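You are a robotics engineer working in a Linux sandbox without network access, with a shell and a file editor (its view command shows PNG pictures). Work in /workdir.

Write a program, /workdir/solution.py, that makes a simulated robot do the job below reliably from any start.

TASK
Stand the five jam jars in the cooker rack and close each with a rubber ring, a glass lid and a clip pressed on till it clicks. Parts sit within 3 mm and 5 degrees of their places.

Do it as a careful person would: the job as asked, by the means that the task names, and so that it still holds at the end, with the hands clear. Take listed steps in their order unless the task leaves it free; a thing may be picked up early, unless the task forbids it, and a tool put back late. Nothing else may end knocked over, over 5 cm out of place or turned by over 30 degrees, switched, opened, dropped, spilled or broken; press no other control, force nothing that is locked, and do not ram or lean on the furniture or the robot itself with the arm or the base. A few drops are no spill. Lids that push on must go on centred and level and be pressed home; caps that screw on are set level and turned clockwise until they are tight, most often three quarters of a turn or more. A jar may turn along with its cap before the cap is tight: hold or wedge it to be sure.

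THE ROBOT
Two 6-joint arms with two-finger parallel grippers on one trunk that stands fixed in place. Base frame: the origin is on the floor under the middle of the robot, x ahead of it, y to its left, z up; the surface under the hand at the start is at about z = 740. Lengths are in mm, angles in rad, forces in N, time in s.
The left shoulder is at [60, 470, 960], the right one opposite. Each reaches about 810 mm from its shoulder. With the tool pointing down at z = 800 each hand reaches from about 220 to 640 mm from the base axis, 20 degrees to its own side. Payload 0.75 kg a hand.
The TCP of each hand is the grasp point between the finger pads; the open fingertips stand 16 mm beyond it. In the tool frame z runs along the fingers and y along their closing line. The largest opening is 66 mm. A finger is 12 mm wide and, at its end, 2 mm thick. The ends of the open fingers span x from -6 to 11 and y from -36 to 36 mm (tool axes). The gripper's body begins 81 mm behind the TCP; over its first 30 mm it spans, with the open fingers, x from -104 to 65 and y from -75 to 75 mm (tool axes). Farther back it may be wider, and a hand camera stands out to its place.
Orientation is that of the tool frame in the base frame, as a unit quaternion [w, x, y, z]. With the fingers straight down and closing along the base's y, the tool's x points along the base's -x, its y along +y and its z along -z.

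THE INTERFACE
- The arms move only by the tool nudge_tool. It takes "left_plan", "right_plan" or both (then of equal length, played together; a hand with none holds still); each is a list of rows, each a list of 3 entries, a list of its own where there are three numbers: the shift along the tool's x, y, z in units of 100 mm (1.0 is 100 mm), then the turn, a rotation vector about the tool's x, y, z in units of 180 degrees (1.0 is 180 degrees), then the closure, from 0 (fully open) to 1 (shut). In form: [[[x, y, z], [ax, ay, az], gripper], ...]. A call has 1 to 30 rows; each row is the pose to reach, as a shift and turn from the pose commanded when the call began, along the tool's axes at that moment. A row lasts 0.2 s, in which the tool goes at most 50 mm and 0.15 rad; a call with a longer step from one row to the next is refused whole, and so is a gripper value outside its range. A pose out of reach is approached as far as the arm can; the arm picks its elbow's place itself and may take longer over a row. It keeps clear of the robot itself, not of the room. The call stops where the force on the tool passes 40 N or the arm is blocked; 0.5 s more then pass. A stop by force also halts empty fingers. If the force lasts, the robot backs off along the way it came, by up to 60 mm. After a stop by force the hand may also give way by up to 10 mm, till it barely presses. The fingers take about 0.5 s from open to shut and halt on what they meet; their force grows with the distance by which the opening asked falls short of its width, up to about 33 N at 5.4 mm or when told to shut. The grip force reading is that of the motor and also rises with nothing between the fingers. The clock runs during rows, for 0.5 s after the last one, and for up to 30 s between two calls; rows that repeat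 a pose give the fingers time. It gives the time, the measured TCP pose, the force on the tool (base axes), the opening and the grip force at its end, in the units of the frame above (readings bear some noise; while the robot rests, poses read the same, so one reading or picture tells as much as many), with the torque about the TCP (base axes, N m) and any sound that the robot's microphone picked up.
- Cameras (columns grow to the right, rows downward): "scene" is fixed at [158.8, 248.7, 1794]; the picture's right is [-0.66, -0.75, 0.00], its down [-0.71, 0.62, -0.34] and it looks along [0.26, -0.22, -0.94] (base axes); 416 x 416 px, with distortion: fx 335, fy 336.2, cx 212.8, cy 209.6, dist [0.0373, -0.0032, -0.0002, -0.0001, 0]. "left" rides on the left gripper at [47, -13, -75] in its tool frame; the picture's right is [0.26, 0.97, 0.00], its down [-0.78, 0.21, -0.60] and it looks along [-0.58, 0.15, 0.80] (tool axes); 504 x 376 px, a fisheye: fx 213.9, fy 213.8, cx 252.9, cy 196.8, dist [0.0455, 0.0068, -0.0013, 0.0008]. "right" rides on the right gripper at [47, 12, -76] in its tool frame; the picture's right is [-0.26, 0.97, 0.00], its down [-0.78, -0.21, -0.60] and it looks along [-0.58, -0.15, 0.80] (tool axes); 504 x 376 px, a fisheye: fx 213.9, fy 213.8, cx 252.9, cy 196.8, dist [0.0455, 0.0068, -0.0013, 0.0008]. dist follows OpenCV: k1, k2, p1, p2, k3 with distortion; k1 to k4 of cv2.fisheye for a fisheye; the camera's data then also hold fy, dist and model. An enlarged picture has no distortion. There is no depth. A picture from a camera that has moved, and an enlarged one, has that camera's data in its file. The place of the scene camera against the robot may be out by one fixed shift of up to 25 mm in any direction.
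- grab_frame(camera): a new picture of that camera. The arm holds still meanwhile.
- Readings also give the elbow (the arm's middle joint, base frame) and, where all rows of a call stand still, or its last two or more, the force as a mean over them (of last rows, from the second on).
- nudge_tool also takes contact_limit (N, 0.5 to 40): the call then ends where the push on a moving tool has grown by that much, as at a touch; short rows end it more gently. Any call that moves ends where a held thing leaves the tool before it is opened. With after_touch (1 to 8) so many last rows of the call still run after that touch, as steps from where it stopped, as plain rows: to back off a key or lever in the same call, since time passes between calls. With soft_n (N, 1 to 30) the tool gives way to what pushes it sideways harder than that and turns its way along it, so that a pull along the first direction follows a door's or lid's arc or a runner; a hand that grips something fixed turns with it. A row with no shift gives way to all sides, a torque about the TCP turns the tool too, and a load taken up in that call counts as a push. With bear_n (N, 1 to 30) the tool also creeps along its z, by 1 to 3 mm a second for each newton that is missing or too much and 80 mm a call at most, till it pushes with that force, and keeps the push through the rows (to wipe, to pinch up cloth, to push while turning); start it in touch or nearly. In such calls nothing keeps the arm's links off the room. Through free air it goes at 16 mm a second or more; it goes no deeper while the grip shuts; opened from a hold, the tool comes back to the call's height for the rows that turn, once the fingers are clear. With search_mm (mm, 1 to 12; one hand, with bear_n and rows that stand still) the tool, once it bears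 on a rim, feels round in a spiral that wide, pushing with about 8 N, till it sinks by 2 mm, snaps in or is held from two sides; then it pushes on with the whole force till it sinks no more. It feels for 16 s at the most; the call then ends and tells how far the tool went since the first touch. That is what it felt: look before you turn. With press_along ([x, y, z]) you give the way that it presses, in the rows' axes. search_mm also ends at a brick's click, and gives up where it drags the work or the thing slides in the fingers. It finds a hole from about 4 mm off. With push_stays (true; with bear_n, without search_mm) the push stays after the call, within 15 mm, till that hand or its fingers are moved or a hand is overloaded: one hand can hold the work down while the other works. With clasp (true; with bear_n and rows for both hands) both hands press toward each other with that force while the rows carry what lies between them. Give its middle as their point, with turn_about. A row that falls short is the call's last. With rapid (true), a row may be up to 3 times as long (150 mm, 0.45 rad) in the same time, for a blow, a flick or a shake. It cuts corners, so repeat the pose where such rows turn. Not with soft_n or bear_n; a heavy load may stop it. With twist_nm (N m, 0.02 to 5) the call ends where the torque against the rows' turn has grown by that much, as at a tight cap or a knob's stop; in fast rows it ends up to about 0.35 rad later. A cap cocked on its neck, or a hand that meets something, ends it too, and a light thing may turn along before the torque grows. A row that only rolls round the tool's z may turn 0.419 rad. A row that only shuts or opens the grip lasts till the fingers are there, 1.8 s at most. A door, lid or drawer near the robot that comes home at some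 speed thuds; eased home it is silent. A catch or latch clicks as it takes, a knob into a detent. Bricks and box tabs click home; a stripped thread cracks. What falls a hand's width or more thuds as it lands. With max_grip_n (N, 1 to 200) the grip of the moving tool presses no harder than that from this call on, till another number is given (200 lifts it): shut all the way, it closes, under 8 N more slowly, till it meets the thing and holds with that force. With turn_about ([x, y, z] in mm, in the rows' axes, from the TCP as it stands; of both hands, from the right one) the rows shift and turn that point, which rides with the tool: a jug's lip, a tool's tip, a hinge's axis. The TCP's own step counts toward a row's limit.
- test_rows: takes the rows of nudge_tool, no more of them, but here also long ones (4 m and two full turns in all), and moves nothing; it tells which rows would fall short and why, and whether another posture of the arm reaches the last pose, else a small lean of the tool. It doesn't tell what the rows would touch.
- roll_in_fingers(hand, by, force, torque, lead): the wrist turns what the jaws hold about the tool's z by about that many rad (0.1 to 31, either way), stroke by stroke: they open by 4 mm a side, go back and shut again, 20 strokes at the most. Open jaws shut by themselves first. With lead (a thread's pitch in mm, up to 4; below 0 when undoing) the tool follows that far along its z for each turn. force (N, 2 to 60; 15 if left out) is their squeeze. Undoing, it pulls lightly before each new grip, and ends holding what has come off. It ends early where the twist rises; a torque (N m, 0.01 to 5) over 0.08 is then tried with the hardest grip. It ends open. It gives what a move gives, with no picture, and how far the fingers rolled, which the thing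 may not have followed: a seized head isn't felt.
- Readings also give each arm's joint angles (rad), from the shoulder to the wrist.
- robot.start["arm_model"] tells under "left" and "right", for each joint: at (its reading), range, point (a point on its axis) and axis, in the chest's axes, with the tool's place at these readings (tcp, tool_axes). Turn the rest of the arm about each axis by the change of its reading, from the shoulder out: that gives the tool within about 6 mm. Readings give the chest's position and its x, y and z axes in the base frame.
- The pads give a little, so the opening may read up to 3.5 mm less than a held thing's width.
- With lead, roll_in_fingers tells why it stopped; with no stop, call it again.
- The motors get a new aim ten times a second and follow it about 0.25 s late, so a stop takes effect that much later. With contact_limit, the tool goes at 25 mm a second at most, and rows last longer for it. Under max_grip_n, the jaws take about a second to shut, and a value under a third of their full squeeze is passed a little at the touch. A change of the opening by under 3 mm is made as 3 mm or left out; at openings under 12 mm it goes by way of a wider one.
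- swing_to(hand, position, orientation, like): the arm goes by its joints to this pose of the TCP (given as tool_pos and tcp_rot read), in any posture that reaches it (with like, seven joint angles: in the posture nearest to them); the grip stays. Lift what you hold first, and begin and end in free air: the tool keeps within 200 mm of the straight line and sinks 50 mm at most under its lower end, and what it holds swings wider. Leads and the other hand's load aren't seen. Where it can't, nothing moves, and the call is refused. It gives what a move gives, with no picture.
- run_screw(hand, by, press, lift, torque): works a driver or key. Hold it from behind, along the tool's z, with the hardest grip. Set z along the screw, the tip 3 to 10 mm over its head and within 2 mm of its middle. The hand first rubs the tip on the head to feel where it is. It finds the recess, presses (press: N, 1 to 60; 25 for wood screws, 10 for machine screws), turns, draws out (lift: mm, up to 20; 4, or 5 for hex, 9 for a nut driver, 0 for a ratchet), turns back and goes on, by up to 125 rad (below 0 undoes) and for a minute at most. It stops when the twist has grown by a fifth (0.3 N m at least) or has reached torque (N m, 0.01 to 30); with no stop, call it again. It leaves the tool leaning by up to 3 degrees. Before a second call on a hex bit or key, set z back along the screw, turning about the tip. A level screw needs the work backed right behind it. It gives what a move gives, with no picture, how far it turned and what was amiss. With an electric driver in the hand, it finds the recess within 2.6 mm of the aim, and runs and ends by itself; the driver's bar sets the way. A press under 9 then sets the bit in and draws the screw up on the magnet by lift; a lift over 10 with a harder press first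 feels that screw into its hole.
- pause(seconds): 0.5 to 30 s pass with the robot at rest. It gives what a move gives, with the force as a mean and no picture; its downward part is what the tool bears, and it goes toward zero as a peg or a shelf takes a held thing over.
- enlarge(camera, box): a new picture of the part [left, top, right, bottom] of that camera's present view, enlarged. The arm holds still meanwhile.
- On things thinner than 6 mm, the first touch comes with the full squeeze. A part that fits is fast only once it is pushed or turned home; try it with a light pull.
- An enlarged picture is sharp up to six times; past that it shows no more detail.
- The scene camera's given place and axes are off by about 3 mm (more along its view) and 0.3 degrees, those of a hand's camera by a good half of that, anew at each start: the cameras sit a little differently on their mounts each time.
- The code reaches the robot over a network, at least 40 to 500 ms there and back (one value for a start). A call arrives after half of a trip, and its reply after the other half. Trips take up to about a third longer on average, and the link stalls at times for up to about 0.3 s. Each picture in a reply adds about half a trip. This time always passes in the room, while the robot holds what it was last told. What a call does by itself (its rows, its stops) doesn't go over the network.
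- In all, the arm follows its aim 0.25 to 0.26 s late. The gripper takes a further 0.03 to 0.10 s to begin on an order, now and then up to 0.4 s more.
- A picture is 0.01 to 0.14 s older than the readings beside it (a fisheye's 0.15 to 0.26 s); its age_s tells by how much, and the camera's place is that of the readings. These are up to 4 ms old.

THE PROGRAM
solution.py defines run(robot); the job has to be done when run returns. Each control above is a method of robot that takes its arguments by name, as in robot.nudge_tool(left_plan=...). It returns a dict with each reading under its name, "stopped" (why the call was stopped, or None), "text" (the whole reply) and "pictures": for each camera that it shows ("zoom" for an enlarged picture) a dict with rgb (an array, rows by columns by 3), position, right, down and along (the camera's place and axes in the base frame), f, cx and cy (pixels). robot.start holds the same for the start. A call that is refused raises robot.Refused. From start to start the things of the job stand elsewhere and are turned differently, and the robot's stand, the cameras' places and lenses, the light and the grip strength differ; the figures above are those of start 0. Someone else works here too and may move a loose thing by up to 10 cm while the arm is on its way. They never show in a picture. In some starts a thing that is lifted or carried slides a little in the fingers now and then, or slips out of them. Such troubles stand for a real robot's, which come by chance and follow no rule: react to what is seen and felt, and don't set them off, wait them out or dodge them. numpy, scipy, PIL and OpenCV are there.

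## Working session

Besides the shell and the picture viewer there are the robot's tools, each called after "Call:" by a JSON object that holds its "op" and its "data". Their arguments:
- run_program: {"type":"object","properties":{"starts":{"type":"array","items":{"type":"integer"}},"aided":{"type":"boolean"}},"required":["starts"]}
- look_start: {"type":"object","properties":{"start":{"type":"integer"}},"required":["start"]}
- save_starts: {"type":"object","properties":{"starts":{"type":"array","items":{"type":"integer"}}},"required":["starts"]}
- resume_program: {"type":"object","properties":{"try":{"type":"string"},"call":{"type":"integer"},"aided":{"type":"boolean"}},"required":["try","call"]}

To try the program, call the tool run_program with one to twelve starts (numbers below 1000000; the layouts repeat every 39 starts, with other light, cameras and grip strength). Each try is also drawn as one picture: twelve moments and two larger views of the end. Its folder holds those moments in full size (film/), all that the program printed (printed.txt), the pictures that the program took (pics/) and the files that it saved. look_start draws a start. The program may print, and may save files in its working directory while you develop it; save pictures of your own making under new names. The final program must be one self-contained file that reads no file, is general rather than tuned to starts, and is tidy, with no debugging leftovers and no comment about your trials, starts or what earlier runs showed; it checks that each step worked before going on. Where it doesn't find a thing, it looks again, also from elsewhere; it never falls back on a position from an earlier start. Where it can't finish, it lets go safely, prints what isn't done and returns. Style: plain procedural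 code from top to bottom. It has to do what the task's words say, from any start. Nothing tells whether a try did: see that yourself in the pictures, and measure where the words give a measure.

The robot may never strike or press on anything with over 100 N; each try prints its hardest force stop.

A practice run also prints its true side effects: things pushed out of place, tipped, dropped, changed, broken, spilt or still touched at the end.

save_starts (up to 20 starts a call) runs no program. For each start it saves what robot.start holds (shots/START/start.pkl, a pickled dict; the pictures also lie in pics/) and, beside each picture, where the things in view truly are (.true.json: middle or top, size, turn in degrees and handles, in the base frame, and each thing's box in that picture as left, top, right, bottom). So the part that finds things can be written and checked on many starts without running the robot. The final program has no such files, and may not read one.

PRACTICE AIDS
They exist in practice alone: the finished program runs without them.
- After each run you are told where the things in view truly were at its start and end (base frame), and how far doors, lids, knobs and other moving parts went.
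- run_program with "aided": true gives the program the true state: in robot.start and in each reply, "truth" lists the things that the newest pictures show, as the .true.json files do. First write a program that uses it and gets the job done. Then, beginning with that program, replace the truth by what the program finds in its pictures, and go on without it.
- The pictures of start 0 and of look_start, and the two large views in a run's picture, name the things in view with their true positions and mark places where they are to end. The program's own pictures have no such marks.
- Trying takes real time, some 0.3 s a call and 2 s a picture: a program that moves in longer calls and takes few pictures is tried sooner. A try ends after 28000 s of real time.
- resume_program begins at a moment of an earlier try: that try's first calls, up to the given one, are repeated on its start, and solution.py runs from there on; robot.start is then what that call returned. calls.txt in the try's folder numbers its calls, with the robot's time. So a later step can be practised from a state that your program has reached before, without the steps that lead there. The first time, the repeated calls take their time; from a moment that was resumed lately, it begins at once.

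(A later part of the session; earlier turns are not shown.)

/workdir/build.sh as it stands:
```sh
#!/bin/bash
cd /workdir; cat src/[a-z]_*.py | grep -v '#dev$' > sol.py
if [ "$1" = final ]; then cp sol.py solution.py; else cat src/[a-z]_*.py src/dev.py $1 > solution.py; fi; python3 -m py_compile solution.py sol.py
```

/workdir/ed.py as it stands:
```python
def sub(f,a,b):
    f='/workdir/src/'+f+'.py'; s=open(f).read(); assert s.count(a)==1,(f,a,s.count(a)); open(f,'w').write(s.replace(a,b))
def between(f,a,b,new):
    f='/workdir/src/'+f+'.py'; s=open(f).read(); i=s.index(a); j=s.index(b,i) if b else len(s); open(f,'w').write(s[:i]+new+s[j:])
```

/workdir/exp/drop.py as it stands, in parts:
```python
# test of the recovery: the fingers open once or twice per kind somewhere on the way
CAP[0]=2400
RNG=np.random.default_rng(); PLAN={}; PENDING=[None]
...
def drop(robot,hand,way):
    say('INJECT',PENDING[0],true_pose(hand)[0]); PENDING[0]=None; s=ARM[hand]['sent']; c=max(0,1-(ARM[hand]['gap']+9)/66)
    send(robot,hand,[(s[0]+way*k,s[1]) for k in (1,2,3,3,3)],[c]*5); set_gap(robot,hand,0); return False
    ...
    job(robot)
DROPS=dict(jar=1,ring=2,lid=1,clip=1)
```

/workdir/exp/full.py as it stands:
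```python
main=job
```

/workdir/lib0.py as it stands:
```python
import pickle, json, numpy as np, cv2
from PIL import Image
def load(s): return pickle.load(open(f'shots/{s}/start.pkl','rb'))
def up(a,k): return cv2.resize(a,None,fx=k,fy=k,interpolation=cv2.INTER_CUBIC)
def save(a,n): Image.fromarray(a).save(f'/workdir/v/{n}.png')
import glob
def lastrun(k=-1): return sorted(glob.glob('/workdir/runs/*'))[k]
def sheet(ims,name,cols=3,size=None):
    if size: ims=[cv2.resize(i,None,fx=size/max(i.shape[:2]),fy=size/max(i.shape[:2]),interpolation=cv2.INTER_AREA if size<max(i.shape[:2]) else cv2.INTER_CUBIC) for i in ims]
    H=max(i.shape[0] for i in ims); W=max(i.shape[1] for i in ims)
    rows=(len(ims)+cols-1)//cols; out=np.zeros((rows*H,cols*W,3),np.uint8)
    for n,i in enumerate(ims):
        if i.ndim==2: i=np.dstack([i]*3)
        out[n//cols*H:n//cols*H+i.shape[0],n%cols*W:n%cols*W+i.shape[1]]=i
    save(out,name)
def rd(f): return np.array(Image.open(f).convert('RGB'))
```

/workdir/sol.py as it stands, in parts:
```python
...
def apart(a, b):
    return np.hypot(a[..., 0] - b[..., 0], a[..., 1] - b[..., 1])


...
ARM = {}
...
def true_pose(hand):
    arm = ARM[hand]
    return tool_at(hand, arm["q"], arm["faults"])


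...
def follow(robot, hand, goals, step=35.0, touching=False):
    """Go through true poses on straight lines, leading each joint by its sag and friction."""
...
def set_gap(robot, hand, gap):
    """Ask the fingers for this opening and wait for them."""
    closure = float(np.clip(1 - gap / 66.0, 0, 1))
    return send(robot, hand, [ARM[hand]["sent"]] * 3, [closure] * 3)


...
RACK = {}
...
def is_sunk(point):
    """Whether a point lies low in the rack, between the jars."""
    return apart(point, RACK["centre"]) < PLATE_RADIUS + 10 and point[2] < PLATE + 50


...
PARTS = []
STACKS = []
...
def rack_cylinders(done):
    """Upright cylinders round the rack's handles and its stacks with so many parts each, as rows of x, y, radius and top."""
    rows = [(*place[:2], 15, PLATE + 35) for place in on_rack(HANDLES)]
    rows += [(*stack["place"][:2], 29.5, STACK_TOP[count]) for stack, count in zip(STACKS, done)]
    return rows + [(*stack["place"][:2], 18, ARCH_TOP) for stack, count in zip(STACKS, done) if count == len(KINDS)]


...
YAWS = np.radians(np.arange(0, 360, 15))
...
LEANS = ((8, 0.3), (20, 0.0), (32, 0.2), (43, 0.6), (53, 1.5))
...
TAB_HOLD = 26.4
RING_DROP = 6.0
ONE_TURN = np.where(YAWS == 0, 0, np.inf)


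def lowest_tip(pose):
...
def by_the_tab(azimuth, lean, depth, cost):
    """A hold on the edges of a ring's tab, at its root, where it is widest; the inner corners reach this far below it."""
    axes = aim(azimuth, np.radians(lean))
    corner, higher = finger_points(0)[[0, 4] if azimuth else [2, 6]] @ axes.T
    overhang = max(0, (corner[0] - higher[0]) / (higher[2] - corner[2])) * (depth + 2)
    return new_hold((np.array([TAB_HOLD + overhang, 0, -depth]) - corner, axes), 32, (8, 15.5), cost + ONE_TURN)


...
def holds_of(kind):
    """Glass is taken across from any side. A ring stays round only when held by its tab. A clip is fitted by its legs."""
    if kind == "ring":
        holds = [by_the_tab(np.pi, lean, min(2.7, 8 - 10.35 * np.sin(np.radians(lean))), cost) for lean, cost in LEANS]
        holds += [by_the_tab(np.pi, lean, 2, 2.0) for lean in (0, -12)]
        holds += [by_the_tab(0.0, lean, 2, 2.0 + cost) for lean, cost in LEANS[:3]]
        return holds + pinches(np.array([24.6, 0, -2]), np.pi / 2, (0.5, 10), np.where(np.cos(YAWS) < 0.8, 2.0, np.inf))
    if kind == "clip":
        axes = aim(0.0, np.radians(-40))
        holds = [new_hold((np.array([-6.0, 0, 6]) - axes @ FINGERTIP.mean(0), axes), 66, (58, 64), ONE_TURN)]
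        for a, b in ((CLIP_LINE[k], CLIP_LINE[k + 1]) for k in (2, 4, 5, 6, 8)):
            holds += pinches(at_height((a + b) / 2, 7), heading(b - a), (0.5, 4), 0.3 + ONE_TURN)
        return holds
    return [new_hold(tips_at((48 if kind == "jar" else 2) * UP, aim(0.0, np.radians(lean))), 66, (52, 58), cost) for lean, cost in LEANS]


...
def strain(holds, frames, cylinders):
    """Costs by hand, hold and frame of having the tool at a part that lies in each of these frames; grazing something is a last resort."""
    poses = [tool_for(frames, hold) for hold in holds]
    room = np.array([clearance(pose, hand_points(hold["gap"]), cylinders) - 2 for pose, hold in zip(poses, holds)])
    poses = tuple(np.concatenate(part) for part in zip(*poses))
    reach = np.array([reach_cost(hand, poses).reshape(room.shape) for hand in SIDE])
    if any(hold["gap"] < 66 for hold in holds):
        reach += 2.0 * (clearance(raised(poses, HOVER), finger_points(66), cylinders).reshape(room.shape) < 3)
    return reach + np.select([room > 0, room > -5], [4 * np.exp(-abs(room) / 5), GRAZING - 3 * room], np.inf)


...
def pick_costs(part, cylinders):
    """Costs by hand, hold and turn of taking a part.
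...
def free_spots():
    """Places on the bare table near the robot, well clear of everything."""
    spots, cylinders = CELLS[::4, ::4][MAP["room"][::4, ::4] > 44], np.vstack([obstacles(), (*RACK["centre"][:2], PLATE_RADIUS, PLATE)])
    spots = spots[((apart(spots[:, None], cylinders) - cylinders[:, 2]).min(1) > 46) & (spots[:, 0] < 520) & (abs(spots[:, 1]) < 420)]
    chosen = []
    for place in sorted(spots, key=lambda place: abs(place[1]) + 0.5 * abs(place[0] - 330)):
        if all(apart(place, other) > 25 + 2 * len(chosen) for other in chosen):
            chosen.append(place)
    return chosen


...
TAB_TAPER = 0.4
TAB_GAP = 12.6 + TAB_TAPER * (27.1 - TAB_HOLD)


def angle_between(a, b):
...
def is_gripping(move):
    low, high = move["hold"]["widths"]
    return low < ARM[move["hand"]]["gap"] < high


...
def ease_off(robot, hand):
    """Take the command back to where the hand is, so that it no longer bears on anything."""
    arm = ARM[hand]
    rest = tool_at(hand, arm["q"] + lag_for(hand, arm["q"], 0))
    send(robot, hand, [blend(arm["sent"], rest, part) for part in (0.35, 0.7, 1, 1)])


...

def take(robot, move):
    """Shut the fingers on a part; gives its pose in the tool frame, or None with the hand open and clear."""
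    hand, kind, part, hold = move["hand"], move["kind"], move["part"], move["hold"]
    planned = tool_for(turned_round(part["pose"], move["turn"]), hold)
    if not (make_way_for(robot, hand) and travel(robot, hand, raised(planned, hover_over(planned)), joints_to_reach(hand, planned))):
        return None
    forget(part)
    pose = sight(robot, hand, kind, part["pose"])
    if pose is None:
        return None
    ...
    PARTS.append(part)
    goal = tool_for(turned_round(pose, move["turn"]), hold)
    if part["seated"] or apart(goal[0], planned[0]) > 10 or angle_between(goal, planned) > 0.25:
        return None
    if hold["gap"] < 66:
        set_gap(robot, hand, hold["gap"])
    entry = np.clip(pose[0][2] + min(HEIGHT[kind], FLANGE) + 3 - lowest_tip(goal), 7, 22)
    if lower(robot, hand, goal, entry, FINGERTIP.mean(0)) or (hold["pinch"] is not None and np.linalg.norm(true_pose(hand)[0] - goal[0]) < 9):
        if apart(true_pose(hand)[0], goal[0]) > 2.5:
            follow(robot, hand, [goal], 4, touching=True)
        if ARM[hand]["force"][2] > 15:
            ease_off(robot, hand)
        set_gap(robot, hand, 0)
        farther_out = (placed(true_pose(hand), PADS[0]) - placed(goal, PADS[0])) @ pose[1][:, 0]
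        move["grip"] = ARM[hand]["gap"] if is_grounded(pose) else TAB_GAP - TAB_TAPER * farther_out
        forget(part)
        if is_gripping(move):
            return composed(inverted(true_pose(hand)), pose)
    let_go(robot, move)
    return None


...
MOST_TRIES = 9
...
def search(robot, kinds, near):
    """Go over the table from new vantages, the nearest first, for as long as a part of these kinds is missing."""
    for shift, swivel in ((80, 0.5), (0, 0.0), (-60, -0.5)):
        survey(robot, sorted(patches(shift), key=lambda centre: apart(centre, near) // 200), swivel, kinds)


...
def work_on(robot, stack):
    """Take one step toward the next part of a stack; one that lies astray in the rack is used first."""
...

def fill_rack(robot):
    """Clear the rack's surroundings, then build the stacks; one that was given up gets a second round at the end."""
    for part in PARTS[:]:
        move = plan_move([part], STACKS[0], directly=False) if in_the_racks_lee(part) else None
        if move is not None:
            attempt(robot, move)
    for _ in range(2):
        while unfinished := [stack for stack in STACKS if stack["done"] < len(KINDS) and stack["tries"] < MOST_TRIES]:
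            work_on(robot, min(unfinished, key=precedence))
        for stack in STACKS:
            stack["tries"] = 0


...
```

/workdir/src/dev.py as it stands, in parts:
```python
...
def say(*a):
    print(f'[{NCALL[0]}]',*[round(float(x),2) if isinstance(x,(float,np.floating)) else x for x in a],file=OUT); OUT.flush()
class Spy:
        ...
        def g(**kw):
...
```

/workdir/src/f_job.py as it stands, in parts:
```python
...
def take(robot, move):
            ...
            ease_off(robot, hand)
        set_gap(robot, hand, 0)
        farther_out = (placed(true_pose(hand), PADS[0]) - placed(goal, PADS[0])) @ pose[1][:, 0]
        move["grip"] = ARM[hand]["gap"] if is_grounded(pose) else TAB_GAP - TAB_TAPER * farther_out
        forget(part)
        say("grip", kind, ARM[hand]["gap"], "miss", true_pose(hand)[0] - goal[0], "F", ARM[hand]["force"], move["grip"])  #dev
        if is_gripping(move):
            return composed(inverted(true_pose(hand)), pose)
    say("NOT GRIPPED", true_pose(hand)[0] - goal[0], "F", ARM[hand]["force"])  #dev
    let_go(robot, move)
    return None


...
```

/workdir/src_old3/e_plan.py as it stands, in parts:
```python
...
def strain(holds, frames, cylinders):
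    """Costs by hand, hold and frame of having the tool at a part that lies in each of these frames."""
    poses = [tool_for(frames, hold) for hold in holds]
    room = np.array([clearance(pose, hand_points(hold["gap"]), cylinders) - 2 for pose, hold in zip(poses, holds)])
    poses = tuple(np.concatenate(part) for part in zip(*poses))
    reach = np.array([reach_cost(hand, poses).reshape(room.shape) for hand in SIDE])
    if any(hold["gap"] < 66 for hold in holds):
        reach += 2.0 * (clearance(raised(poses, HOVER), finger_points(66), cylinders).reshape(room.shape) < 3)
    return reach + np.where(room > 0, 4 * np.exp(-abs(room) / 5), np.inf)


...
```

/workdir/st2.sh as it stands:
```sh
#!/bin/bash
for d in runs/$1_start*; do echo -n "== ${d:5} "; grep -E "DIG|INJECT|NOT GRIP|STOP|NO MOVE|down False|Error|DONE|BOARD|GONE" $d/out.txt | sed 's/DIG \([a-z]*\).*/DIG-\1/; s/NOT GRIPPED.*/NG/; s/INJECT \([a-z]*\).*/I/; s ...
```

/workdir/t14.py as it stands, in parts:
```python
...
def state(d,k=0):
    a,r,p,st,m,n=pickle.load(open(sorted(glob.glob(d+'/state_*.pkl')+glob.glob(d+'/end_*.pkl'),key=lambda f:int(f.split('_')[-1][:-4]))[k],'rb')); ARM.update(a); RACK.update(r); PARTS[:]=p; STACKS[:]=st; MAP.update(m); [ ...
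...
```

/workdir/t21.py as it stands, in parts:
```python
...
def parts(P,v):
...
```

```bash
cd /workdir; cat > t75.py <<'E'
import pickle,sys
from sol import *
from t14 import state
np.set_printoptions(precision=1,suppress=True,linewidth=200)
for d in sys.argv[1:]:
    state('runs/'+d,-1)
    print(d,RACK['centre'],[s['place'][:2] for s in STACKS],len(free_spots()),[(p['kind'],p['pose'][0].round()) for p in PARTS if is_sunk(p['pose'][0])])
    for off in ((0,0),(8,0),(-8,0),(0,8),(0,-8),(15,0),(-15,0),(0,18),(0,-18)):
        part=dict(kind='lid',pose=(RACK['centre']+[*off,0],np.eye(3)))
        print(off,[round(pick_costs(part,np.array(rack_cylinders([c]*5))).min(),1) for c in (0,1,3)],[round(pick_costs(part,np.array(rack_cylinders([0 if j==k else 3 for j in range(5)]))).min(),1) for k in range(5)])
E
OMP_NUM_THREADS=1 python3 t75.py 044_start168 044_start173 044_start159 | sed 's/np.float64//g'
```

```text
044_start168 [543.2  12.2 748. ] [array([620.2,   6.4]), array([572.4,  80.6]), array([486.2,  61.6]), array([481.6, -27.7]), array([562.5, -61.1])] 8 [('lid', array([546.,  12., 748.])), ('ring', array([555.,  19., 758.]))]
(0, 0) [(3.3), (inf), (inf)] [(inf), (inf), (inf), (inf), (inf)]
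(8, 0) [(1.9), (inf), (inf)] [(inf), (inf), (inf), (inf), (inf)]
(-8, 0) [(2.9), (inf), (inf)] [(inf), (inf), (inf), (inf), (inf)]
(0, 8) [(1.9), (inf), (inf)] [(inf), (inf), (inf), (inf), (inf)]
(0, -8) [(2.7), (inf), (inf)] [(inf), (inf), (inf), (inf), (inf)]
(15, 0) [(2.9), (inf), (inf)] [(inf), (inf), (inf), (inf), (inf)]
(-15, 0) [(3.8), (inf), (inf)] [(inf), (inf), (inf), (inf), (inf)]
(0, 18) [(3.7), (inf), (inf)] [(inf), (inf), (inf), (inf), (inf)]
(0, -18) [(3.0), (inf), (inf)] [(inf), (inf), (inf), (inf), (inf)]
044_start173 [446.7 -68.3 748. ] [array([524.8, -66. ]), array([472.7,   5.4]), array([387.7, -23.6]), array([ 384.3, -115.4]), array([ 473.4, -140.7])] 23 []
(0, 0) [(1.5), (inf), (inf)] [(42.0), (39.9), (inf), (inf), (44.9)]
(8, 0) [(1.1), (inf), (inf)] [(40.8), (inf), (inf), (inf), (inf)]
(-8, 0) [(0.7), (36.8), (39.0)] [(39.0), (39.0), (39.0), (39.0), (39.0)]
(0, 8) [(1.1), (inf), (inf)] [(inf), (42.5), (inf), (inf), (inf)]
(0, -8) [(1.1), (42.4), (45.1)] [(45.1), (45.1), (45.1), (41.2), (40.5)]
(15, 0) [(1.0), (39.6), (44.6)] [(36.8), (41.4), (44.6), (44.6), (43.7)]
(-15, 0) [(1.4), (33.6), (39.0)] [(39.0), (39.0), (31.8), (39.0), (39.0)]
(0, 18) [(2.0), (41.6), (44.8)] [(44.8), (31.8), (40.0), (44.8), (44.8)]
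(0, -18) [(1.1), (41.0), (44.7)] [(44.1), (44.7), (44.7), (39.2), (3.3)]
044_start159 [532.9 109.1 748. ] [array([608.7,  86.8]), array([577.4, 171.1]), array([488. , 166.7]), array([462.4,  81.2]), array([538.5,  31. ])] 24 []
(0, 0) [(1.7), (inf), (inf)] [(inf), (inf), (inf), (inf), (inf)]
(8, 0) [(1.8), (inf), (inf)] [(inf), (inf), (inf), (inf), (inf)]
(-8, 0) [(1.0), (inf), (inf)] [(inf), (inf), (inf), (44.7), (inf)]
(0, 8) [(1.4), (inf), (inf)] [(inf), (inf), (inf), (inf), (inf)]
(0, -8) [(1.5), (inf), (inf)] [(inf), (inf), (inf), (inf), (inf)]
(15, 0) [(2.4), (inf), (inf)] [(inf), (inf), (inf), (inf), (inf)]
(-15, 0) [(1.5), (inf), (inf)] [(inf), (inf), (inf), (44.5), (42.4)]
(0, 18) [(1.6), (37.4), (inf)] [(inf), (40.8), (41.4), (inf), (inf)]
(0, -18) [(1.4), (42.7), (inf)] [(inf), (inf), (42.7), (inf), (inf)]
```

```bash
cd /workdir; cat > t76.py <<'E'
# outcomes of moves by kind, source and hold
import glob,re,sys,collections
import numpy as np
C=collections.defaultdict(collections.Counter)
def vec(s): return np.array([float(x) for x in s.split()])
for d in sorted(sum([glob.glob(f'runs/{r}_start*') for r in sys.argv[1:]],[])):
    t=open(d+'/out.txt').read(); parts=re.split(r'(?=\[\d+\] MOVE )',t)[1:]
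    for i,p in enumerate(parts):
        m=re.match(r'\[(\d+)\] MOVE (\w+) (\w+) (-?\d+) (\d+) ([\d.]+) \[(.*?)\] -> \[(.*?)\] (\w+)',p)
        if not m or 'INJECT' in p: continue
        kind,lean,gap,src,dst,how=m[2],int(m[4]),int(m[5]),vec(m[7]),vec(m[8]),m[9]
        where='table' if src[2]<745 else 'low' if src[2]<757 else 'mid' if src[2]<795 else 'onjar' if src[2]<809.5 else 'neck'
        if kind!='ring': continue
        nxt=re.match(r'\[(\d+)\] MOVE (\w+) (\w+) (-?\d+) (\d+) ([\d.]+) \[(.*?)\] -> \[(.*?)\] (\w+)',parts[i+1]) if i+1<len(parts) else None
        s=re.findall(r'sight ring ([\d.]+) \[(.*?)\] deg \[(.*?)\]',p)
        if 'NOT GRIPPED' in p: r='NG'
        elif 'grip ring' not in p: r='replan'
        elif 'left the tool' in p or 'PUT FAILED 0.0' in p: r='slip'
        elif 'PUT FAILED' in p: r='putfail'
        elif how=='seat' and len(s)>1 and (abs(vec(s[1][1])[2])>2.5 or np.hypot(*vec(s[1][1])[:2])>3.5 or np.hypot(*vec(s[1][2])[:2])>4): r='unseated'
        else: r='ok'
        C[(where,gap,how,lean)][r]+=1
for k in sorted(C): print(k,dict(C[k]))
E
python3 t76.py 029 037 038 039 040 041 042 044
```

```text
('low', 17, 'relay', 8) {'ok': 11, 'NG': 1}
('low', 17, 'relay', 20) {'NG': 5, 'ok': 15, 'slip': 3, 'replan': 1}
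('low', 17, 'relay', 32) {'ok': 6}
('low', 17, 'relay', 43) {'NG': 1, 'replan': 1, 'ok': 1}
('low', 17, 'relay', 48) {'NG': 2, 'ok': 1}
('low', 32, 'relay', 0) {'replan': 1}
('low', 32, 'relay', 20) {'NG': 12}
('low', 32, 'seat', -12) {'unseated': 2}
('low', 32, 'seat', 0) {'ok': 1}
('low', 32, 'seat', 20) {'ok': 2, 'NG': 3}
('low', 32, 'seat', 32) {'NG': 3}
('low', 32, 'seat', 43) {'NG': 1}
('mid', 17, 'relay', 8) {'replan': 4, 'ok': 3, 'NG': 1}
('mid', 17, 'relay', 20) {'ok': 6, 'NG': 15, 'replan': 10}
('mid', 17, 'relay', 32) {'ok': 3, 'NG': 37, 'slip': 1}
('mid', 17, 'relay', 43) {'NG': 20, 'replan': 3}
('mid', 17, 'relay', 48) {'NG': 4, 'replan': 3}
('mid', 17, 'relay', 53) {'NG': 8, 'replan': 1}
('mid', 32, 'relay', -12) {'ok': 1}
('mid', 32, 'relay', 20) {'ok': 1}
('mid', 32, 'seat', 0) {'slip': 1}
('mid', 32, 'seat', 8) {'ok': 71, 'replan': 2, 'NG': 2, 'unseated': 1}
('mid', 32, 'seat', 20) {'ok': 132, 'replan': 5, 'unseated': 3, 'NG': 4}
('mid', 32, 'seat', 32) {'ok': 46, 'slip': 1, 'NG': 6, 'unseated': 2, 'replan': 11}
('mid', 32, 'seat', 43) {'ok': 9, 'NG': 1, 'unseated': 1}
('neck', 17, 'relay', 20) {'ok': 5, 'NG': 1}
('neck', 17, 'relay', 32) {'replan': 3, 'ok': 2}
('neck', 32, 'seat', 0) {'ok': 1}
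('neck', 32, 'seat', 8) {'ok': 6}
('neck', 32, 'seat', 20) {'ok': 13, 'replan': 1, 'slip': 1}
('neck', 32, 'seat', 32) {'NG': 2, 'ok': 3, 'replan': 1}
('neck', 32, 'seat', 43) {'ok': 4, 'replan': 1, 'NG': 3}
('neck', 32, 'seat', 53) {'NG': 1}
('onjar', 17, 'relay', 32) {'replan': 1}
('onjar', 32, 'relay', -12) {'ok': 2}
('onjar', 32, 'relay', 0) {'ok': 5}
('onjar', 32, 'relay', 8) {'ok': 1}
('onjar', 32, 'relay', 20) {'ok': 26, 'slip': 1, 'NG': 1}
('onjar', 32, 'relay', 32) {'ok': 4}
('onjar', 32, 'relay', 43) {'ok': 2}
('onjar', 32, 'seat', 20) {'ok': 37, 'slip': 2, 'replan': 3, 'NG': 2, 'unseated': 1}
('onjar', 32, 'seat', 32) {'slip': 3, 'ok': 12, 'unseated': 4, 'replan': 2, 'NG': 1}
('onjar', 32, 'seat', 43) {'replan': 5, 'ok': 1}
('onjar', 32, 'seat', 53) {'NG': 1}
('table', 17, 'relay', 20) {'slip': 2, 'ok': 4, 'NG': 1}
('table', 17, 'relay', 32) {'slip': 1, 'ok': 4}
('table', 17, 'relay', 43) {'ok': 1}
('table', 32, 'relay', -12) {'ok': 1}
('table', 32, 'seat', -12) {'slip': 1, 'unseated': 6, 'ok': 1}
('table', 32, 'seat', 0) {'ok': 46, 'slip': 3, 'replan': 1, 'unseated': 1}
('table', 32, 'seat', 8) {'NG': 7, 'ok': 1, 'slip': 1}
('table', 32, 'seat', 20) {'ok': 6}
('table', 32, 'seat', 32) {'ok': 18, 'replan': 2, 'unseated': 3, 'slip': 4}
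('table', 32, 'seat', 43) {'slip': 5, 'unseated': 1, 'replan': 1}
```

```bash
cd /workdir; python3 t76.py 041 042 044; grep -A8 -E "MOVE ring \w+ -12" runs/04[0-4]*/out.txt | grep -E "MOVE|grip|held|down|sight" | sed -E 's/ +/ /g; s/runs.//; s/.out.txt//' | cut -c1-130 | head -50
```

```text
('low', 17, 'relay', 8) {'ok': 9, 'NG': 1}
('low', 17, 'relay', 20) {'replan': 1, 'slip': 1, 'ok': 6}
('low', 17, 'relay', 32) {'ok': 4}
('low', 17, 'relay', 43) {'replan': 1, 'ok': 1}
('low', 17, 'relay', 48) {'ok': 1}
('low', 32, 'relay', 0) {'replan': 1}
('low', 32, 'relay', 20) {'NG': 12}
('low', 32, 'seat', 0) {'ok': 1}
('low', 32, 'seat', 20) {'NG': 3}
('low', 32, 'seat', 32) {'NG': 3}
('low', 32, 'seat', 43) {'NG': 1}
('mid', 17, 'relay', 20) {'ok': 4}
('mid', 17, 'relay', 32) {'slip': 1, 'ok': 1}
('mid', 17, 'relay', 43) {'NG': 2}
('mid', 32, 'relay', -12) {'ok': 1}
('mid', 32, 'seat', 8) {'ok': 20, 'unseated': 1}
('mid', 32, 'seat', 20) {'ok': 49, 'unseated': 1, 'NG': 1, 'replan': 1}
('mid', 32, 'seat', 32) {'ok': 19, 'NG': 2, 'unseated': 1, 'replan': 1}
('mid', 32, 'seat', 43) {'unseated': 1, 'ok': 4}
('neck', 17, 'relay', 20) {'ok': 2, 'NG': 1}
('neck', 17, 'relay', 32) {'ok': 2}
('neck', 32, 'seat', 0) {'ok': 1}
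('neck', 32, 'seat', 8) {'ok': 2}
('neck', 32, 'seat', 20) {'ok': 4, 'slip': 1}
('neck', 32, 'seat', 32) {'replan': 1, 'NG': 1}
('neck', 32, 'seat', 43) {'NG': 3, 'ok': 3}
('neck', 32, 'seat', 53) {'NG': 1}
('onjar', 32, 'relay', -12) {'ok': 2}
('onjar', 32, 'relay', 8) {'ok': 1}
('onjar', 32, 'relay', 20) {'ok': 26, 'slip': 1, 'NG': 1}
('onjar', 32, 'relay', 32) {'ok': 4}
('onjar', 32, 'relay', 43) {'ok': 2}
('onjar', 32, 'seat', 20) {'ok': 20, 'NG': 1, 'unseated': 1, 'replan': 1}
('onjar', 32, 'seat', 32) {'ok': 3, 'replan': 2, 'unseated': 1, 'slip': 1, 'NG': 1}
('onjar', 32, 'seat', 43) {'replan': 4}
('onjar', 32, 'seat', 53) {'NG': 1}
('table', 17, 'relay', 20) {'NG': 1}
('table', 17, 'relay', 32) {'ok': 3}
('table', 32, 'relay', -12) {'ok': 1}
('table', 32, 'seat', -12) {'unseated': 2}
('table', 32, 'seat', 0) {'ok': 31, 'replan': 1, 'slip': 1, 'unseated': 1}
('table', 32, 'seat', 20) {'ok': 6}
('table', 32, 'seat', 32) {'ok': 9, 'unseated': 3, 'slip': 4, 'replan': 1}
('table', 32, 'seat', 43) {'unseated': 1, 'replan': 1, 'slip': 2}
040_start160:[852] MOVE ring right -12 32 2.71 [ 332.9 -298.2 740. ] -> [ 434.3 -117.9 808. ] seat
040_start160-[857] sight ring 1.02 [-0.1 -0.2 0.2] deg [0. 0. 0.]
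040_start160-[865] grip ring 12.2 miss [0.1 0.1 2.4] F [-4.1 -2.4 10. ] 12.92
040_start160-[871] held ring 0.94 [ 0.6 -2. 0.5] deg [ 0.3 -0.4 0.2]
040_start160-[876] down True miss [ 0.6 -0.1 1.7] F [0.7 1. 2.1] 12.0
040_start160-[880] sight ring 0.96 [0.4 1.2 3.5] deg [ 9. 2.4 -0.1]
041_start166:[768] MOVE ring right -12 32 7.8 [433. -34. 808.] -> [ 450. -360. 746.] relay
041_start166-[775] sight ring 1.02 [-0.2 -0.2 0.4] deg [0. 0. 0.]
041_start166-[781] grip ring 11.8 miss [ 2.2 -1.4 -0.6] F [2.5 3.1 4.3] 11.81
041_start166-[794] sight ring 1.02 [ 2.4 -0.5 -5.5] deg [0. 0. 0.]
041_start166-[794] MOVE jar right 20 66 3.39 [433. -34. 748.] -> [ 330. -120. 740.] relay
041_start166-[799] sight jar 0.89 [ 0.1 -0.4 -0.3] deg [ 0. 0. -32.9]
041_start166-[807] grip jar 54.7 miss [0.1 0.6 0.3] F [0.3 0.1 3.4] 12.98
041_start170:[856] MOVE ring right -12 32 2.38 [ 452.5 -317.8 740.8] -> [416.5 -81.7 808. ] seat
041_start170-[861] sight ring 1.01 [-0.3 0.2 -0.6] deg [0. 0. 0.]
041_start170-[868] grip ring 12.0 miss [-0.4 -0.7 2.3] F [-3. -1.6 6.1] 12.61
041_start170-[874] held ring 0.88 [-1.5 -1.3 0.2] deg [ 0. 0. -1.2]
041_start170-[879] down True miss [-0.2 1.3 1.8] F [0.5 0.2 1.5] 11.9
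041_start170-[883] sight ring 0.96 [0.8 1.6 3.4] deg [-2.2 -9.1 0.2]
041_start171:[605] MOVE ring right -12 32 2.36 [ 288.6 -159.7 740.3] -> [414.1 -58.2 808. ] seat
041_start171-[610] sight ring 1.01 [ 0.2 -0. 0.3] deg [0. 0. 0.]
041_start171-[616] grip ring 12.1 miss [0. 0.8 2. ] F [-3.3 -5.4 10.7] 12.72
041_start171-[622] held ring 0.96 [-0.5 -1.6 -0. ] deg [-0.5 -0.2 -0.4]
041_start171-[628] down True miss [-0.2 -0.8 0.9] F [0.3 0.6 1.7] 11.9
041_start171-[632] sight ring 0.96 [-0.2 0. 3.2] deg [ 8.4 -7.3 0. ]
042_start237:[633] MOVE ring right -12 32 8.58 [ 601.5 -260. 758.5] -> [350. -60. 746.] relay
042_start237-[639] sight ring 0.97 [-0.1 0. 0.1] deg [ 9.2 -19.6 -0. ]
042_start237-[647] grip ring 12.6 miss [0.2 0.4 0.4] F [-4.3 -1.3 2.5] 12.78
042_start237-[660] sight ring 1.01 [-0.7 0.2 -6. ] deg [0. 0. 0.]
042_start237-[660] MOVE ring left 32 32 3.01 [349.3 -59.8 740. ] -> [463.8 83.3 808. ] seat
042_start237-[667] sight ring 1.01 [0.8 0.7 0.8] deg [0. 0. 0.]
044_start173:[471] MOVE ring right -12 32 2.18 [ 352.7 -277.7 740.3] -> [ 385.4 -114. 808. ] seat
044_start173-[476] sight ring 1.02 [-0.5 -0.2 -0.3] deg [0. 0. 0.]
044_start173-[483] grip ring 12.3 miss [2. 1.4 2.3] F [-3.5 -2. 10.3] 12.3
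044_start174:[1568] MOVE ring left -12 32 8.28 [504.5 78.1 808. ] -> [350. 380. 746.] relay
044_start174-[1573] sight ring 1.02 [ 0.3 -1.7 0.8] deg [0. 0. 0.]
044_start174-[1579] grip ring 11.9 miss [-0.1 -2.7 1. ] F [ 0.7 -1.1 4. ] 11.82
044_start174-[1592] sight ring 1.01 [ 1.3 -0.4 -5.8] deg [0. 0. 0.]
044_start174-[1592] MOVE jar left 20 66 3.47 [504.5 78.1 748. ] -> [390. 300. 740.] relay
044_start174-[1597] sight jar 0.79 [-0.7 -2.1 0.2] deg [ -0. -0. -117.8]
044_start174-[1605] grip jar 54.6 miss [ 0.8 0.1 -0.3] F [-1.4 1.1 3.3] 54.6
044_start174:[2140] MOVE ring right -12 32 7.91 [ 394. -380.9 740. ] -> [330. -80. 746.] relay
044_start174-[2145] sight ring 1.01 [0.3 0.7 0.7] deg [0. 0. 0.]
044_start174-[2151] grip ring 11.5 miss [ 0.1 -2.9 2.3] F [-2.1 -1.5 7.9] 11.5
044_start174-[2165] sight ring 1.02 [ 3.2 0.2 -5.4] deg [0. 0. 0.]
044_start174-[2165] MOVE ring left 0 32 2.61 [333.2 -79.8 740.6] -> [426.4 36.1 808. ] seat
044_start174-[2172] sight ring 1.02 [-0.3 -0.5 0.1] deg [0. 0. 0.]
```

```bash
cd /workdir; cat >> t76.py <<'E'
E
python3 - <<'E'
s=open('/workdir/t76.py').read()
s=s.replace("        C[(where,gap,how,lean)][r]+=1","        g=re.search(r'grip ring ([\\d.]+)',p)\n        if g and gap==32 and float(g[1])>0: C[('table' if where in('table','low') else 'other',float(np.floor(float(g[1])*2)/2))][r]+=1\n        if g and gap==32 and where=='table' and lean>10: print(d[5:],m[1],m[3],lean,r,re.search(r'grip ring.*',p)[0])")
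open('/workdir/t77.py','w').write(s)
E
python3 t77.py 029 037 038 039 040 041 042 044
```

```text
029_start42 576 left 32 ok grip ring 11.4 miss [ 0.8 -1.   2.4] F [-3.9  6.2  3.8] 12.4
037_start158 869 right 32 ok grip ring 11.6 miss [-0.4  0.4  2.5] F [-2.4 -2.5  4.9] 13.14
038_start121 561 left 32 ok grip ring 11.4 miss [-0.6 -1.   2.4] F [-4.1  4.4  8.7] 12.38
039_start124 522 left 32 ok grip ring 11.7 miss [-1.1 -0.5  2.6] F [-2.5  3.4  6.2] 13.14
039_start128 638 right 32 ok grip ring 11.2 miss [0.3 1.6 2.5] F [-1.2 -2.4  3.9] 12.2
039_start129 469 left 43 slip grip ring 11.2 miss [ 0.5 -0.7  1.8] F [-4.4  3.5  4.9] 12.76
039_start129 1536 left 43 slip grip ring 10.8 miss [-0.6  0.8  2. ] F [-3.2  3.3  6.5] 12.63
040_start160 908 left 32 ok grip ring 11.6 miss [ 1.8 -0.5  2.5] F [-4.2  1.4  4.8] 12.96
040_start161 1662 right 32 ok grip ring 11.5 miss [-0.1  1.1  2.2] F [-3.9 -3.1  7.2] 12.55
040_start161 1819 right 32 ok grip ring 11.8 miss [0.2 0.4 2.6] F [-3.6 -6.5  5.8] 12.74
040_start163 980 left 32 ok grip ring 11.6 miss [ 2.3 -1.1  2.7] F [-3.9  0.2  6.8] 13.02
040_start164 979 left 43 slip grip ring 10.4 miss [-0.4 -3.1  2.3] F [-5.7  1.1  9.3] 11.83
041_start166 603 right 20 ok grip ring 12.1 miss [0.6 4.1 2.6] F [0.4 0.6 6. ] 13.71
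041_start166 629 left 32 ok grip ring 11.2 miss [1.6 0.1 2.6] F [-4.2  0.7  5.8] 12.64
041_start167 540 left 32 ok grip ring 11.5 miss [-0.1  0.1  2.4] F [-6.   3.3  6.3] 12.82
041_start167 714 left 32 ok grip ring 12.0 miss [1.6 0.3 2.7] F [-1.   2.   5.8] 13.55
041_start167 997 right 43 unseated grip ring 11.2 miss [0.5 0.9 2. ] F [-3.8 -1.9  4.2] 13.15
041_start167 1165 right 32 ok grip ring 12.0 miss [ 1.1 -0.2  2.6] F [-3.1 -2.   6. ] 13.31
041_start167 1215 left 32 unseated grip ring 11.5 miss [ 2.  -0.8  2.6] F [-4.1  2.7  5.9] 12.79
041_start168 1353 right 43 slip grip ring 10.2 miss [-1.  -0.9  2.1] F [-5.5 -2.2  6.6] 12.61
041_start168 1514 right 43 slip grip ring 10.2 miss [-0.2 -0.9  2.7] F [-4.9 -1.8  7.2] 12.54
041_start168 2363 right 32 unseated grip ring 11.5 miss [0.8 1.1 2.5] F [-3.8 -2.4  4.5] 13.09
041_start169 1973 left 32 unseated grip ring 11.5 miss [ 1.8 -0.   2.2] F [-3.3  2.5  6.4] 12.88
041_start169 2116 left 20 ok grip ring 12.4 miss [ 1.7 -0.4  2.1] F [-5.9  3.   3.5] 13.04
042_start237 660 left 32 slip grip ring 11.2 miss [2.2 0.9 2.4] F [-3.7  7.8  4.4] 11.2
044_start158 349 left 20 ok grip ring 11.6 miss [ 1.8 -3.5  2.7] F [ 0.1 -0.   1.1] 11.6
044_start159 531 left 20 ok grip ring 10.4 miss [ 3.7 -1.5  2.3] F [ 4.8 -1.4 -0.6] 10.4
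044_start159 648 left 32 slip grip ring 10.9 miss [-0.8 -2.3  2.2] F [-2.9  5.1  3.1] 10.9
044_start168 758 left 32 ok grip ring 11.5 miss [ 0.9 -0.1  2.5] F [-4.8  0.1  8.5] 11.5
044_start169 1199 right 32 ok grip ring 11.5 miss [2.6 0.6 2.2] F [-2.3 -1.1  6.1] 11.5
044_start173 1242 left 32 ok grip ring 11.6 miss [ 1.1 -0.5  2.3] F [-5.3  1.8  5. ] 11.6
044_start173 1615 right 20 ok grip ring 12.2 miss [ 0.2 -0.2  2. ] F [-4.  -1.9 10.1] 12.2
044_start173 1643 left 20 ok grip ring 11.2 miss [ 1.7 -0.8  3. ] F [-3.1  1.4  3.9] 11.2
044_start174 689 right 32 slip grip ring 10.8 miss [ 0.6 -0.9  2.4] F [-2.8 -2.6  6.2] 10.8
044_start174 720 right 32 ok grip ring 10.5 miss [-1.5 -1.8  2.6] F [-4.9 -1.1 10.7] 10.5
044_start174 1047 right 32 slip grip ring 12.2 miss [2.8 2.7 2.5] F [-4.6 -2.1  7.2] 12.2
044_start174 2110 right 32 ok grip ring 11.2 miss [0.8 2.  2.4] F [-2.5 -3.6  5.3] 11.2
('other', 9.5) {'slip': 1}
('other', 10.0) {'ok': 1}
('other', 10.5) {'unseated': 2, 'ok': 7, 'slip': 2}
('other', 11.0) {'slip': 2, 'ok': 26, 'unseated': 2}
('other', 11.5) {'ok': 64, 'slip': 1, 'unseated': 1}
('other', 12.0) {'ok': 169, 'slip': 3, 'unseated': 5}
('other', 12.5) {'ok': 110, 'unseated': 2}
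('other', 16.0) {'NG': 1}
('table', 10.0) {'slip': 3, 'ok': 1}
('table', 10.5) {'slip': 3, 'ok': 1}
('table', 11.0) {'ok': 6, 'slip': 2, 'unseated': 1}
('table', 11.5) {'unseated': 7, 'ok': 17}
('table', 12.0) {'ok': 27, 'slip': 2, 'unseated': 4}
('table', 12.5) {'ok': 24, 'slip': 4, 'unseated': 1}
('table', 22.5) {'NG': 1}
```

```bash
cd /workdir; python3 - <<'E'
from ed import *
sub('e_plan','''        holds += [by_the_tab(np.pi, lean, 2, 2.0) for lean in (0, -12)]
        holds += [by_the_tab(0.0, lean, 2, 2.0 + cost) for lean, cost in LEANS[:3]]
''','''        holds += [by_the_tab(np.pi, 0, 2, 2.0)] + [by_the_tab(0.0, lean, 1, 2.0 + 5 * cost) for lean, cost in LEANS[:3]]
''')
sub('e_plan','''ONE_TURN = np.where(YAWS == 0, 0, np.inf)
''','''ONE_TURN = np.where(YAWS == 0, 0, np.inf)
FAILED_GRIPS = []
''')
sub('e_plan','''    """Costs by hand, hold and frame of having the tool at a part that lies in each of these frames; grazing something is a last resort."""
''','''    """Costs by hand, hold and frame of having the tool at a part that lies in each of these frames.

    Grazing something is a last resort, and a grip that has failed more than once gives way to others.
    """
''')
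sub('e_plan','''    if any(hold["gap"] < 66 for hold in holds):
''','''    failures = sum(np.exp(-((poses[0] - place) ** 2).sum(1) / 225 - ((poses[1] - axes) ** 2).sum((1, 2)) / 0.36) for place, axes in FAILED_GRIPS)
    reach += 5 * np.maximum(failures - np.ones(room.size), 0).reshape(room.shape)
    if any(hold["gap"] < 66 for hold in holds):
''')
sub('e_plan','(spots[:, 0] < 520) & (abs(spots[:, 1]) < 420)','(spots[:, 0] < 620) & (abs(spots[:, 1]) < 540)')
sub('f_job','''        if apart(true_pose(hand)[0], goal[0]) > 2.5:
            follow(robot, hand, [goal], 4, touching=True)
        if ARM[hand]["force"][2] > 15:
            ease_off(robot, hand)
        set_gap(robot, hand, 0)
''','''        shut_on(robot, move, goal)
''')
sub('f_job','''def take(robot, move):
''','''def shut_on(robot, move, goal):
    """Shut the fingers at a pose; where their opening tells that they are near the tip of a ring's tab, grip again farther in."""
    hand, hold = move["hand"], move["hold"]
    if apart(true_pose(hand)[0], goal[0]) > 2.5:
        follow(robot, hand, [goal], 4, touching=True)
    if ARM[hand]["force"][2] > 15:
        ease_off(robot, hand)
    set_gap(robot, hand, 0)
    for _ in range(2):
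        if move["kind"] == "ring" and hold["pinch"] is None and is_gripping(move) and ARM[hand]["gap"] < FIRM_TAB_GAP:
            say("REGRIP", ARM[hand]["gap"], true_pose(hand)[0] - goal[0])  #dev
            set_gap(robot, hand, hold["gap"])
            follow(robot, hand, [(true_pose(hand)[0] - 2.5 * move["part"]["pose"][1][:, 0], goal[1])], 4, touching=True)
            set_gap(robot, hand, 0)


def take(robot, move):
''')
sub('f_job','''TAB_GAP = 12.6 + TAB_TAPER * (27.1 - TAB_HOLD)
''','''TAB_GAP = 12.6 + TAB_TAPER * (27.1 - TAB_HOLD)
FIRM_TAB_GAP = 11.1
''')
sub('f_job','''    say("NOT GRIPPED", true_pose(hand)[0] - goal[0], "F", ARM[hand]["force"])  #dev
''','''    say("NOT GRIPPED", true_pose(hand)[0] - goal[0], "F", ARM[hand]["force"])  #dev
    FAILED_GRIPS.append(goal)
''')
E
./build.sh exp/full.py; (OMP_NUM_THREADS=1 timeout 560 python3 t45.py 0 $(ls runs | grep 029 | head -6) > o1.txt 2>&1 & OMP_NUM_THREADS=1 timeout 560 python3 t45.py 0 $(ls runs | grep 029 | tail -6) > o2.txt 2>&1; wait); cat o1.txt o2.txt
```

```text
029_start39 [481. -21.] [4, 4, 4, 4, 4] j3 j2 j0 j0 j2 r1 r2 r1 r1 r1 l1 l1 l0 l0 l0 c3 c1 c~4 c1 c~4 c1 c~5 c1 16
029_start40 [509. -65.] [4, 4, 4, 4, 4] j0 j~3 j0 j1 j1 j0 r2 r1 r1 r1 r2 l1 l1 l0 l0 l0 c~5 c1 c3 c~4 c1 c1 c2 12
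029_start41 [506.  46.] [4, 4, 4, 4, 4] j2 j1 j0 j0 j0 r4 r1 r4 r1 r1 r1 l0 l1 l1 l1 l0 c3 c1 c~5 c1 c~6 c1 c~6 c1 19
029_start42 [538. 109.] [4, 4, 4, 4, 4] j1 j1 j0 j0 j3 r4 r1 r6 r2 r5 r0 r2 r1 l0 l2 l3 l2 l1 c2 c1 c3 c2 c~9 c1 12
029_start43 [412. -45.] [4, 4, 4, 4, 4] j1 j1 j0 j0 j2 r1 r1 r1 r1 r1 l0 l0 l1 l1 l5 c2 c~4 c1 c~6 c1 c~5 c1 c~5 c1 19
029_start44 [482. -52.] [4, 4, 4, 4, 4] j~3 j0 j~3 j0 j1 j1 j2 r1 r1 r0 r1 r1 l1 l1 l0 l0 l0 c4 c~4 c1 c~5 c1 c1 c4 11
029_start47 [558. -18.] [4, 4, 4, 4, 4] j0 j4 j1 j1 j3 r4 r4 r1 r1 r0 l1 l1 l1 l0 l0 c~6 c3 c~5 c1 c~5 c1 c~5 c1 c~8 c1 23
029_start50 [532.   2.] [4, 4, 4, 4, 4] j~3 j0 j3 j0 j0 j0 r4 r5 r1 r2 r0 l0 l3 l1 l1 l0 c4 c4 c1 c2 c~5 c1 11
029_start53 [470. -33.] [4, 4, 4, 4, 4] j2 j1 j0 j0 j1 r1 r1 r1 r1 r1 l1 l1 l0 l0 l0 c2 c3 c~4 c1 c~6 c1 c~5 c1 16
029_start56 [448. -68.] [4, 4, 4, 4, 4] j2 j3 j1 j1 j1 r1 r1 r1 r1 r1 l0 l0 l1 l1 l2 c3 c~4 c1 c~5 c1 c~5 c1 c~8 c2 19
029_start57 [487.  -0.] [4, 4, 4, 4, 4] j0 j1 j0 j0 j0 r2 r3 r1 r1 r1 l1 l1 l0 l0 l2 c3 c3 c~4 c1 c~5 c1 c~4 c1 13
029_start58 [464. -42.] [4, 4, 4, 4, 4] j1 j1 j1 j0 j0 r1 r1 r1 r1 r1 l1 l1 l0 l0 l1 c1 c3 c1 c4 c~5 c1 6
```

```bash
cd /workdir; python3 - <<'E'
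s=open('exp/drop.py').read().replace("DROPS=dict(jar=1,ring=2,lid=1,clip=1)","DROPS=dict(jar=0,ring=3,lid=0,clip=0); UPTO=2").replace('CAP[0]=2400','CAP[0]=1700')
s+='''
def fill_rack(robot):
    for _ in range(2):
        while unfinished := [stack for stack in STACKS if stack["done"] < UPTO and stack["tries"] < MOST_TRIES]:
            work_on(robot, min(unfinished, key=precedence))
        for stack in STACKS: stack["tries"] = 0
def run(robot):
    import io,contextlib
    with contextlib.redirect_stdout(io.StringIO()): run0(robot)
'''
s='run0=run\n'+s
open('exp/ringdrop.py','w').write(s)
E
sed -i 's/DIG|INJECT/REGRIP|DIG|INJECT/; s/sed .s\/DIG /sed '"'"'s\/REGRIP.*\/RG\/; s\/DIG /' st2.sh; cat st2.sh; ./build.sh exp/ringdrop.py
```

```text
#!/bin/bash
for d in runs/$1_start*; do echo -n "== ${d:5} "; grep -E "REGRIP|DIG|INJECT|NOT GRIP|STOP|NO MOVE|down False|Error|DONE|BOARD|GONE" $d/out.txt | sed 's/REGRIP.*/RG/; s/DIG \([a-z]*\).*/DIG-\1/; s/NOT GRIPPED.*/NG/; s/INJECT \([a-z]*\).*/I/; s/STOP.*held thing.*/SLIP/; s/STOP.*force.*/FORCE/; s/down False.*/DF/; s/NO MOVE \([a-z]*\).*/NM-\1/; s/^\[\([0-9]*\)\] /\1:/' | tr '\n' ' ' | cut -c1-700; echo; done
```

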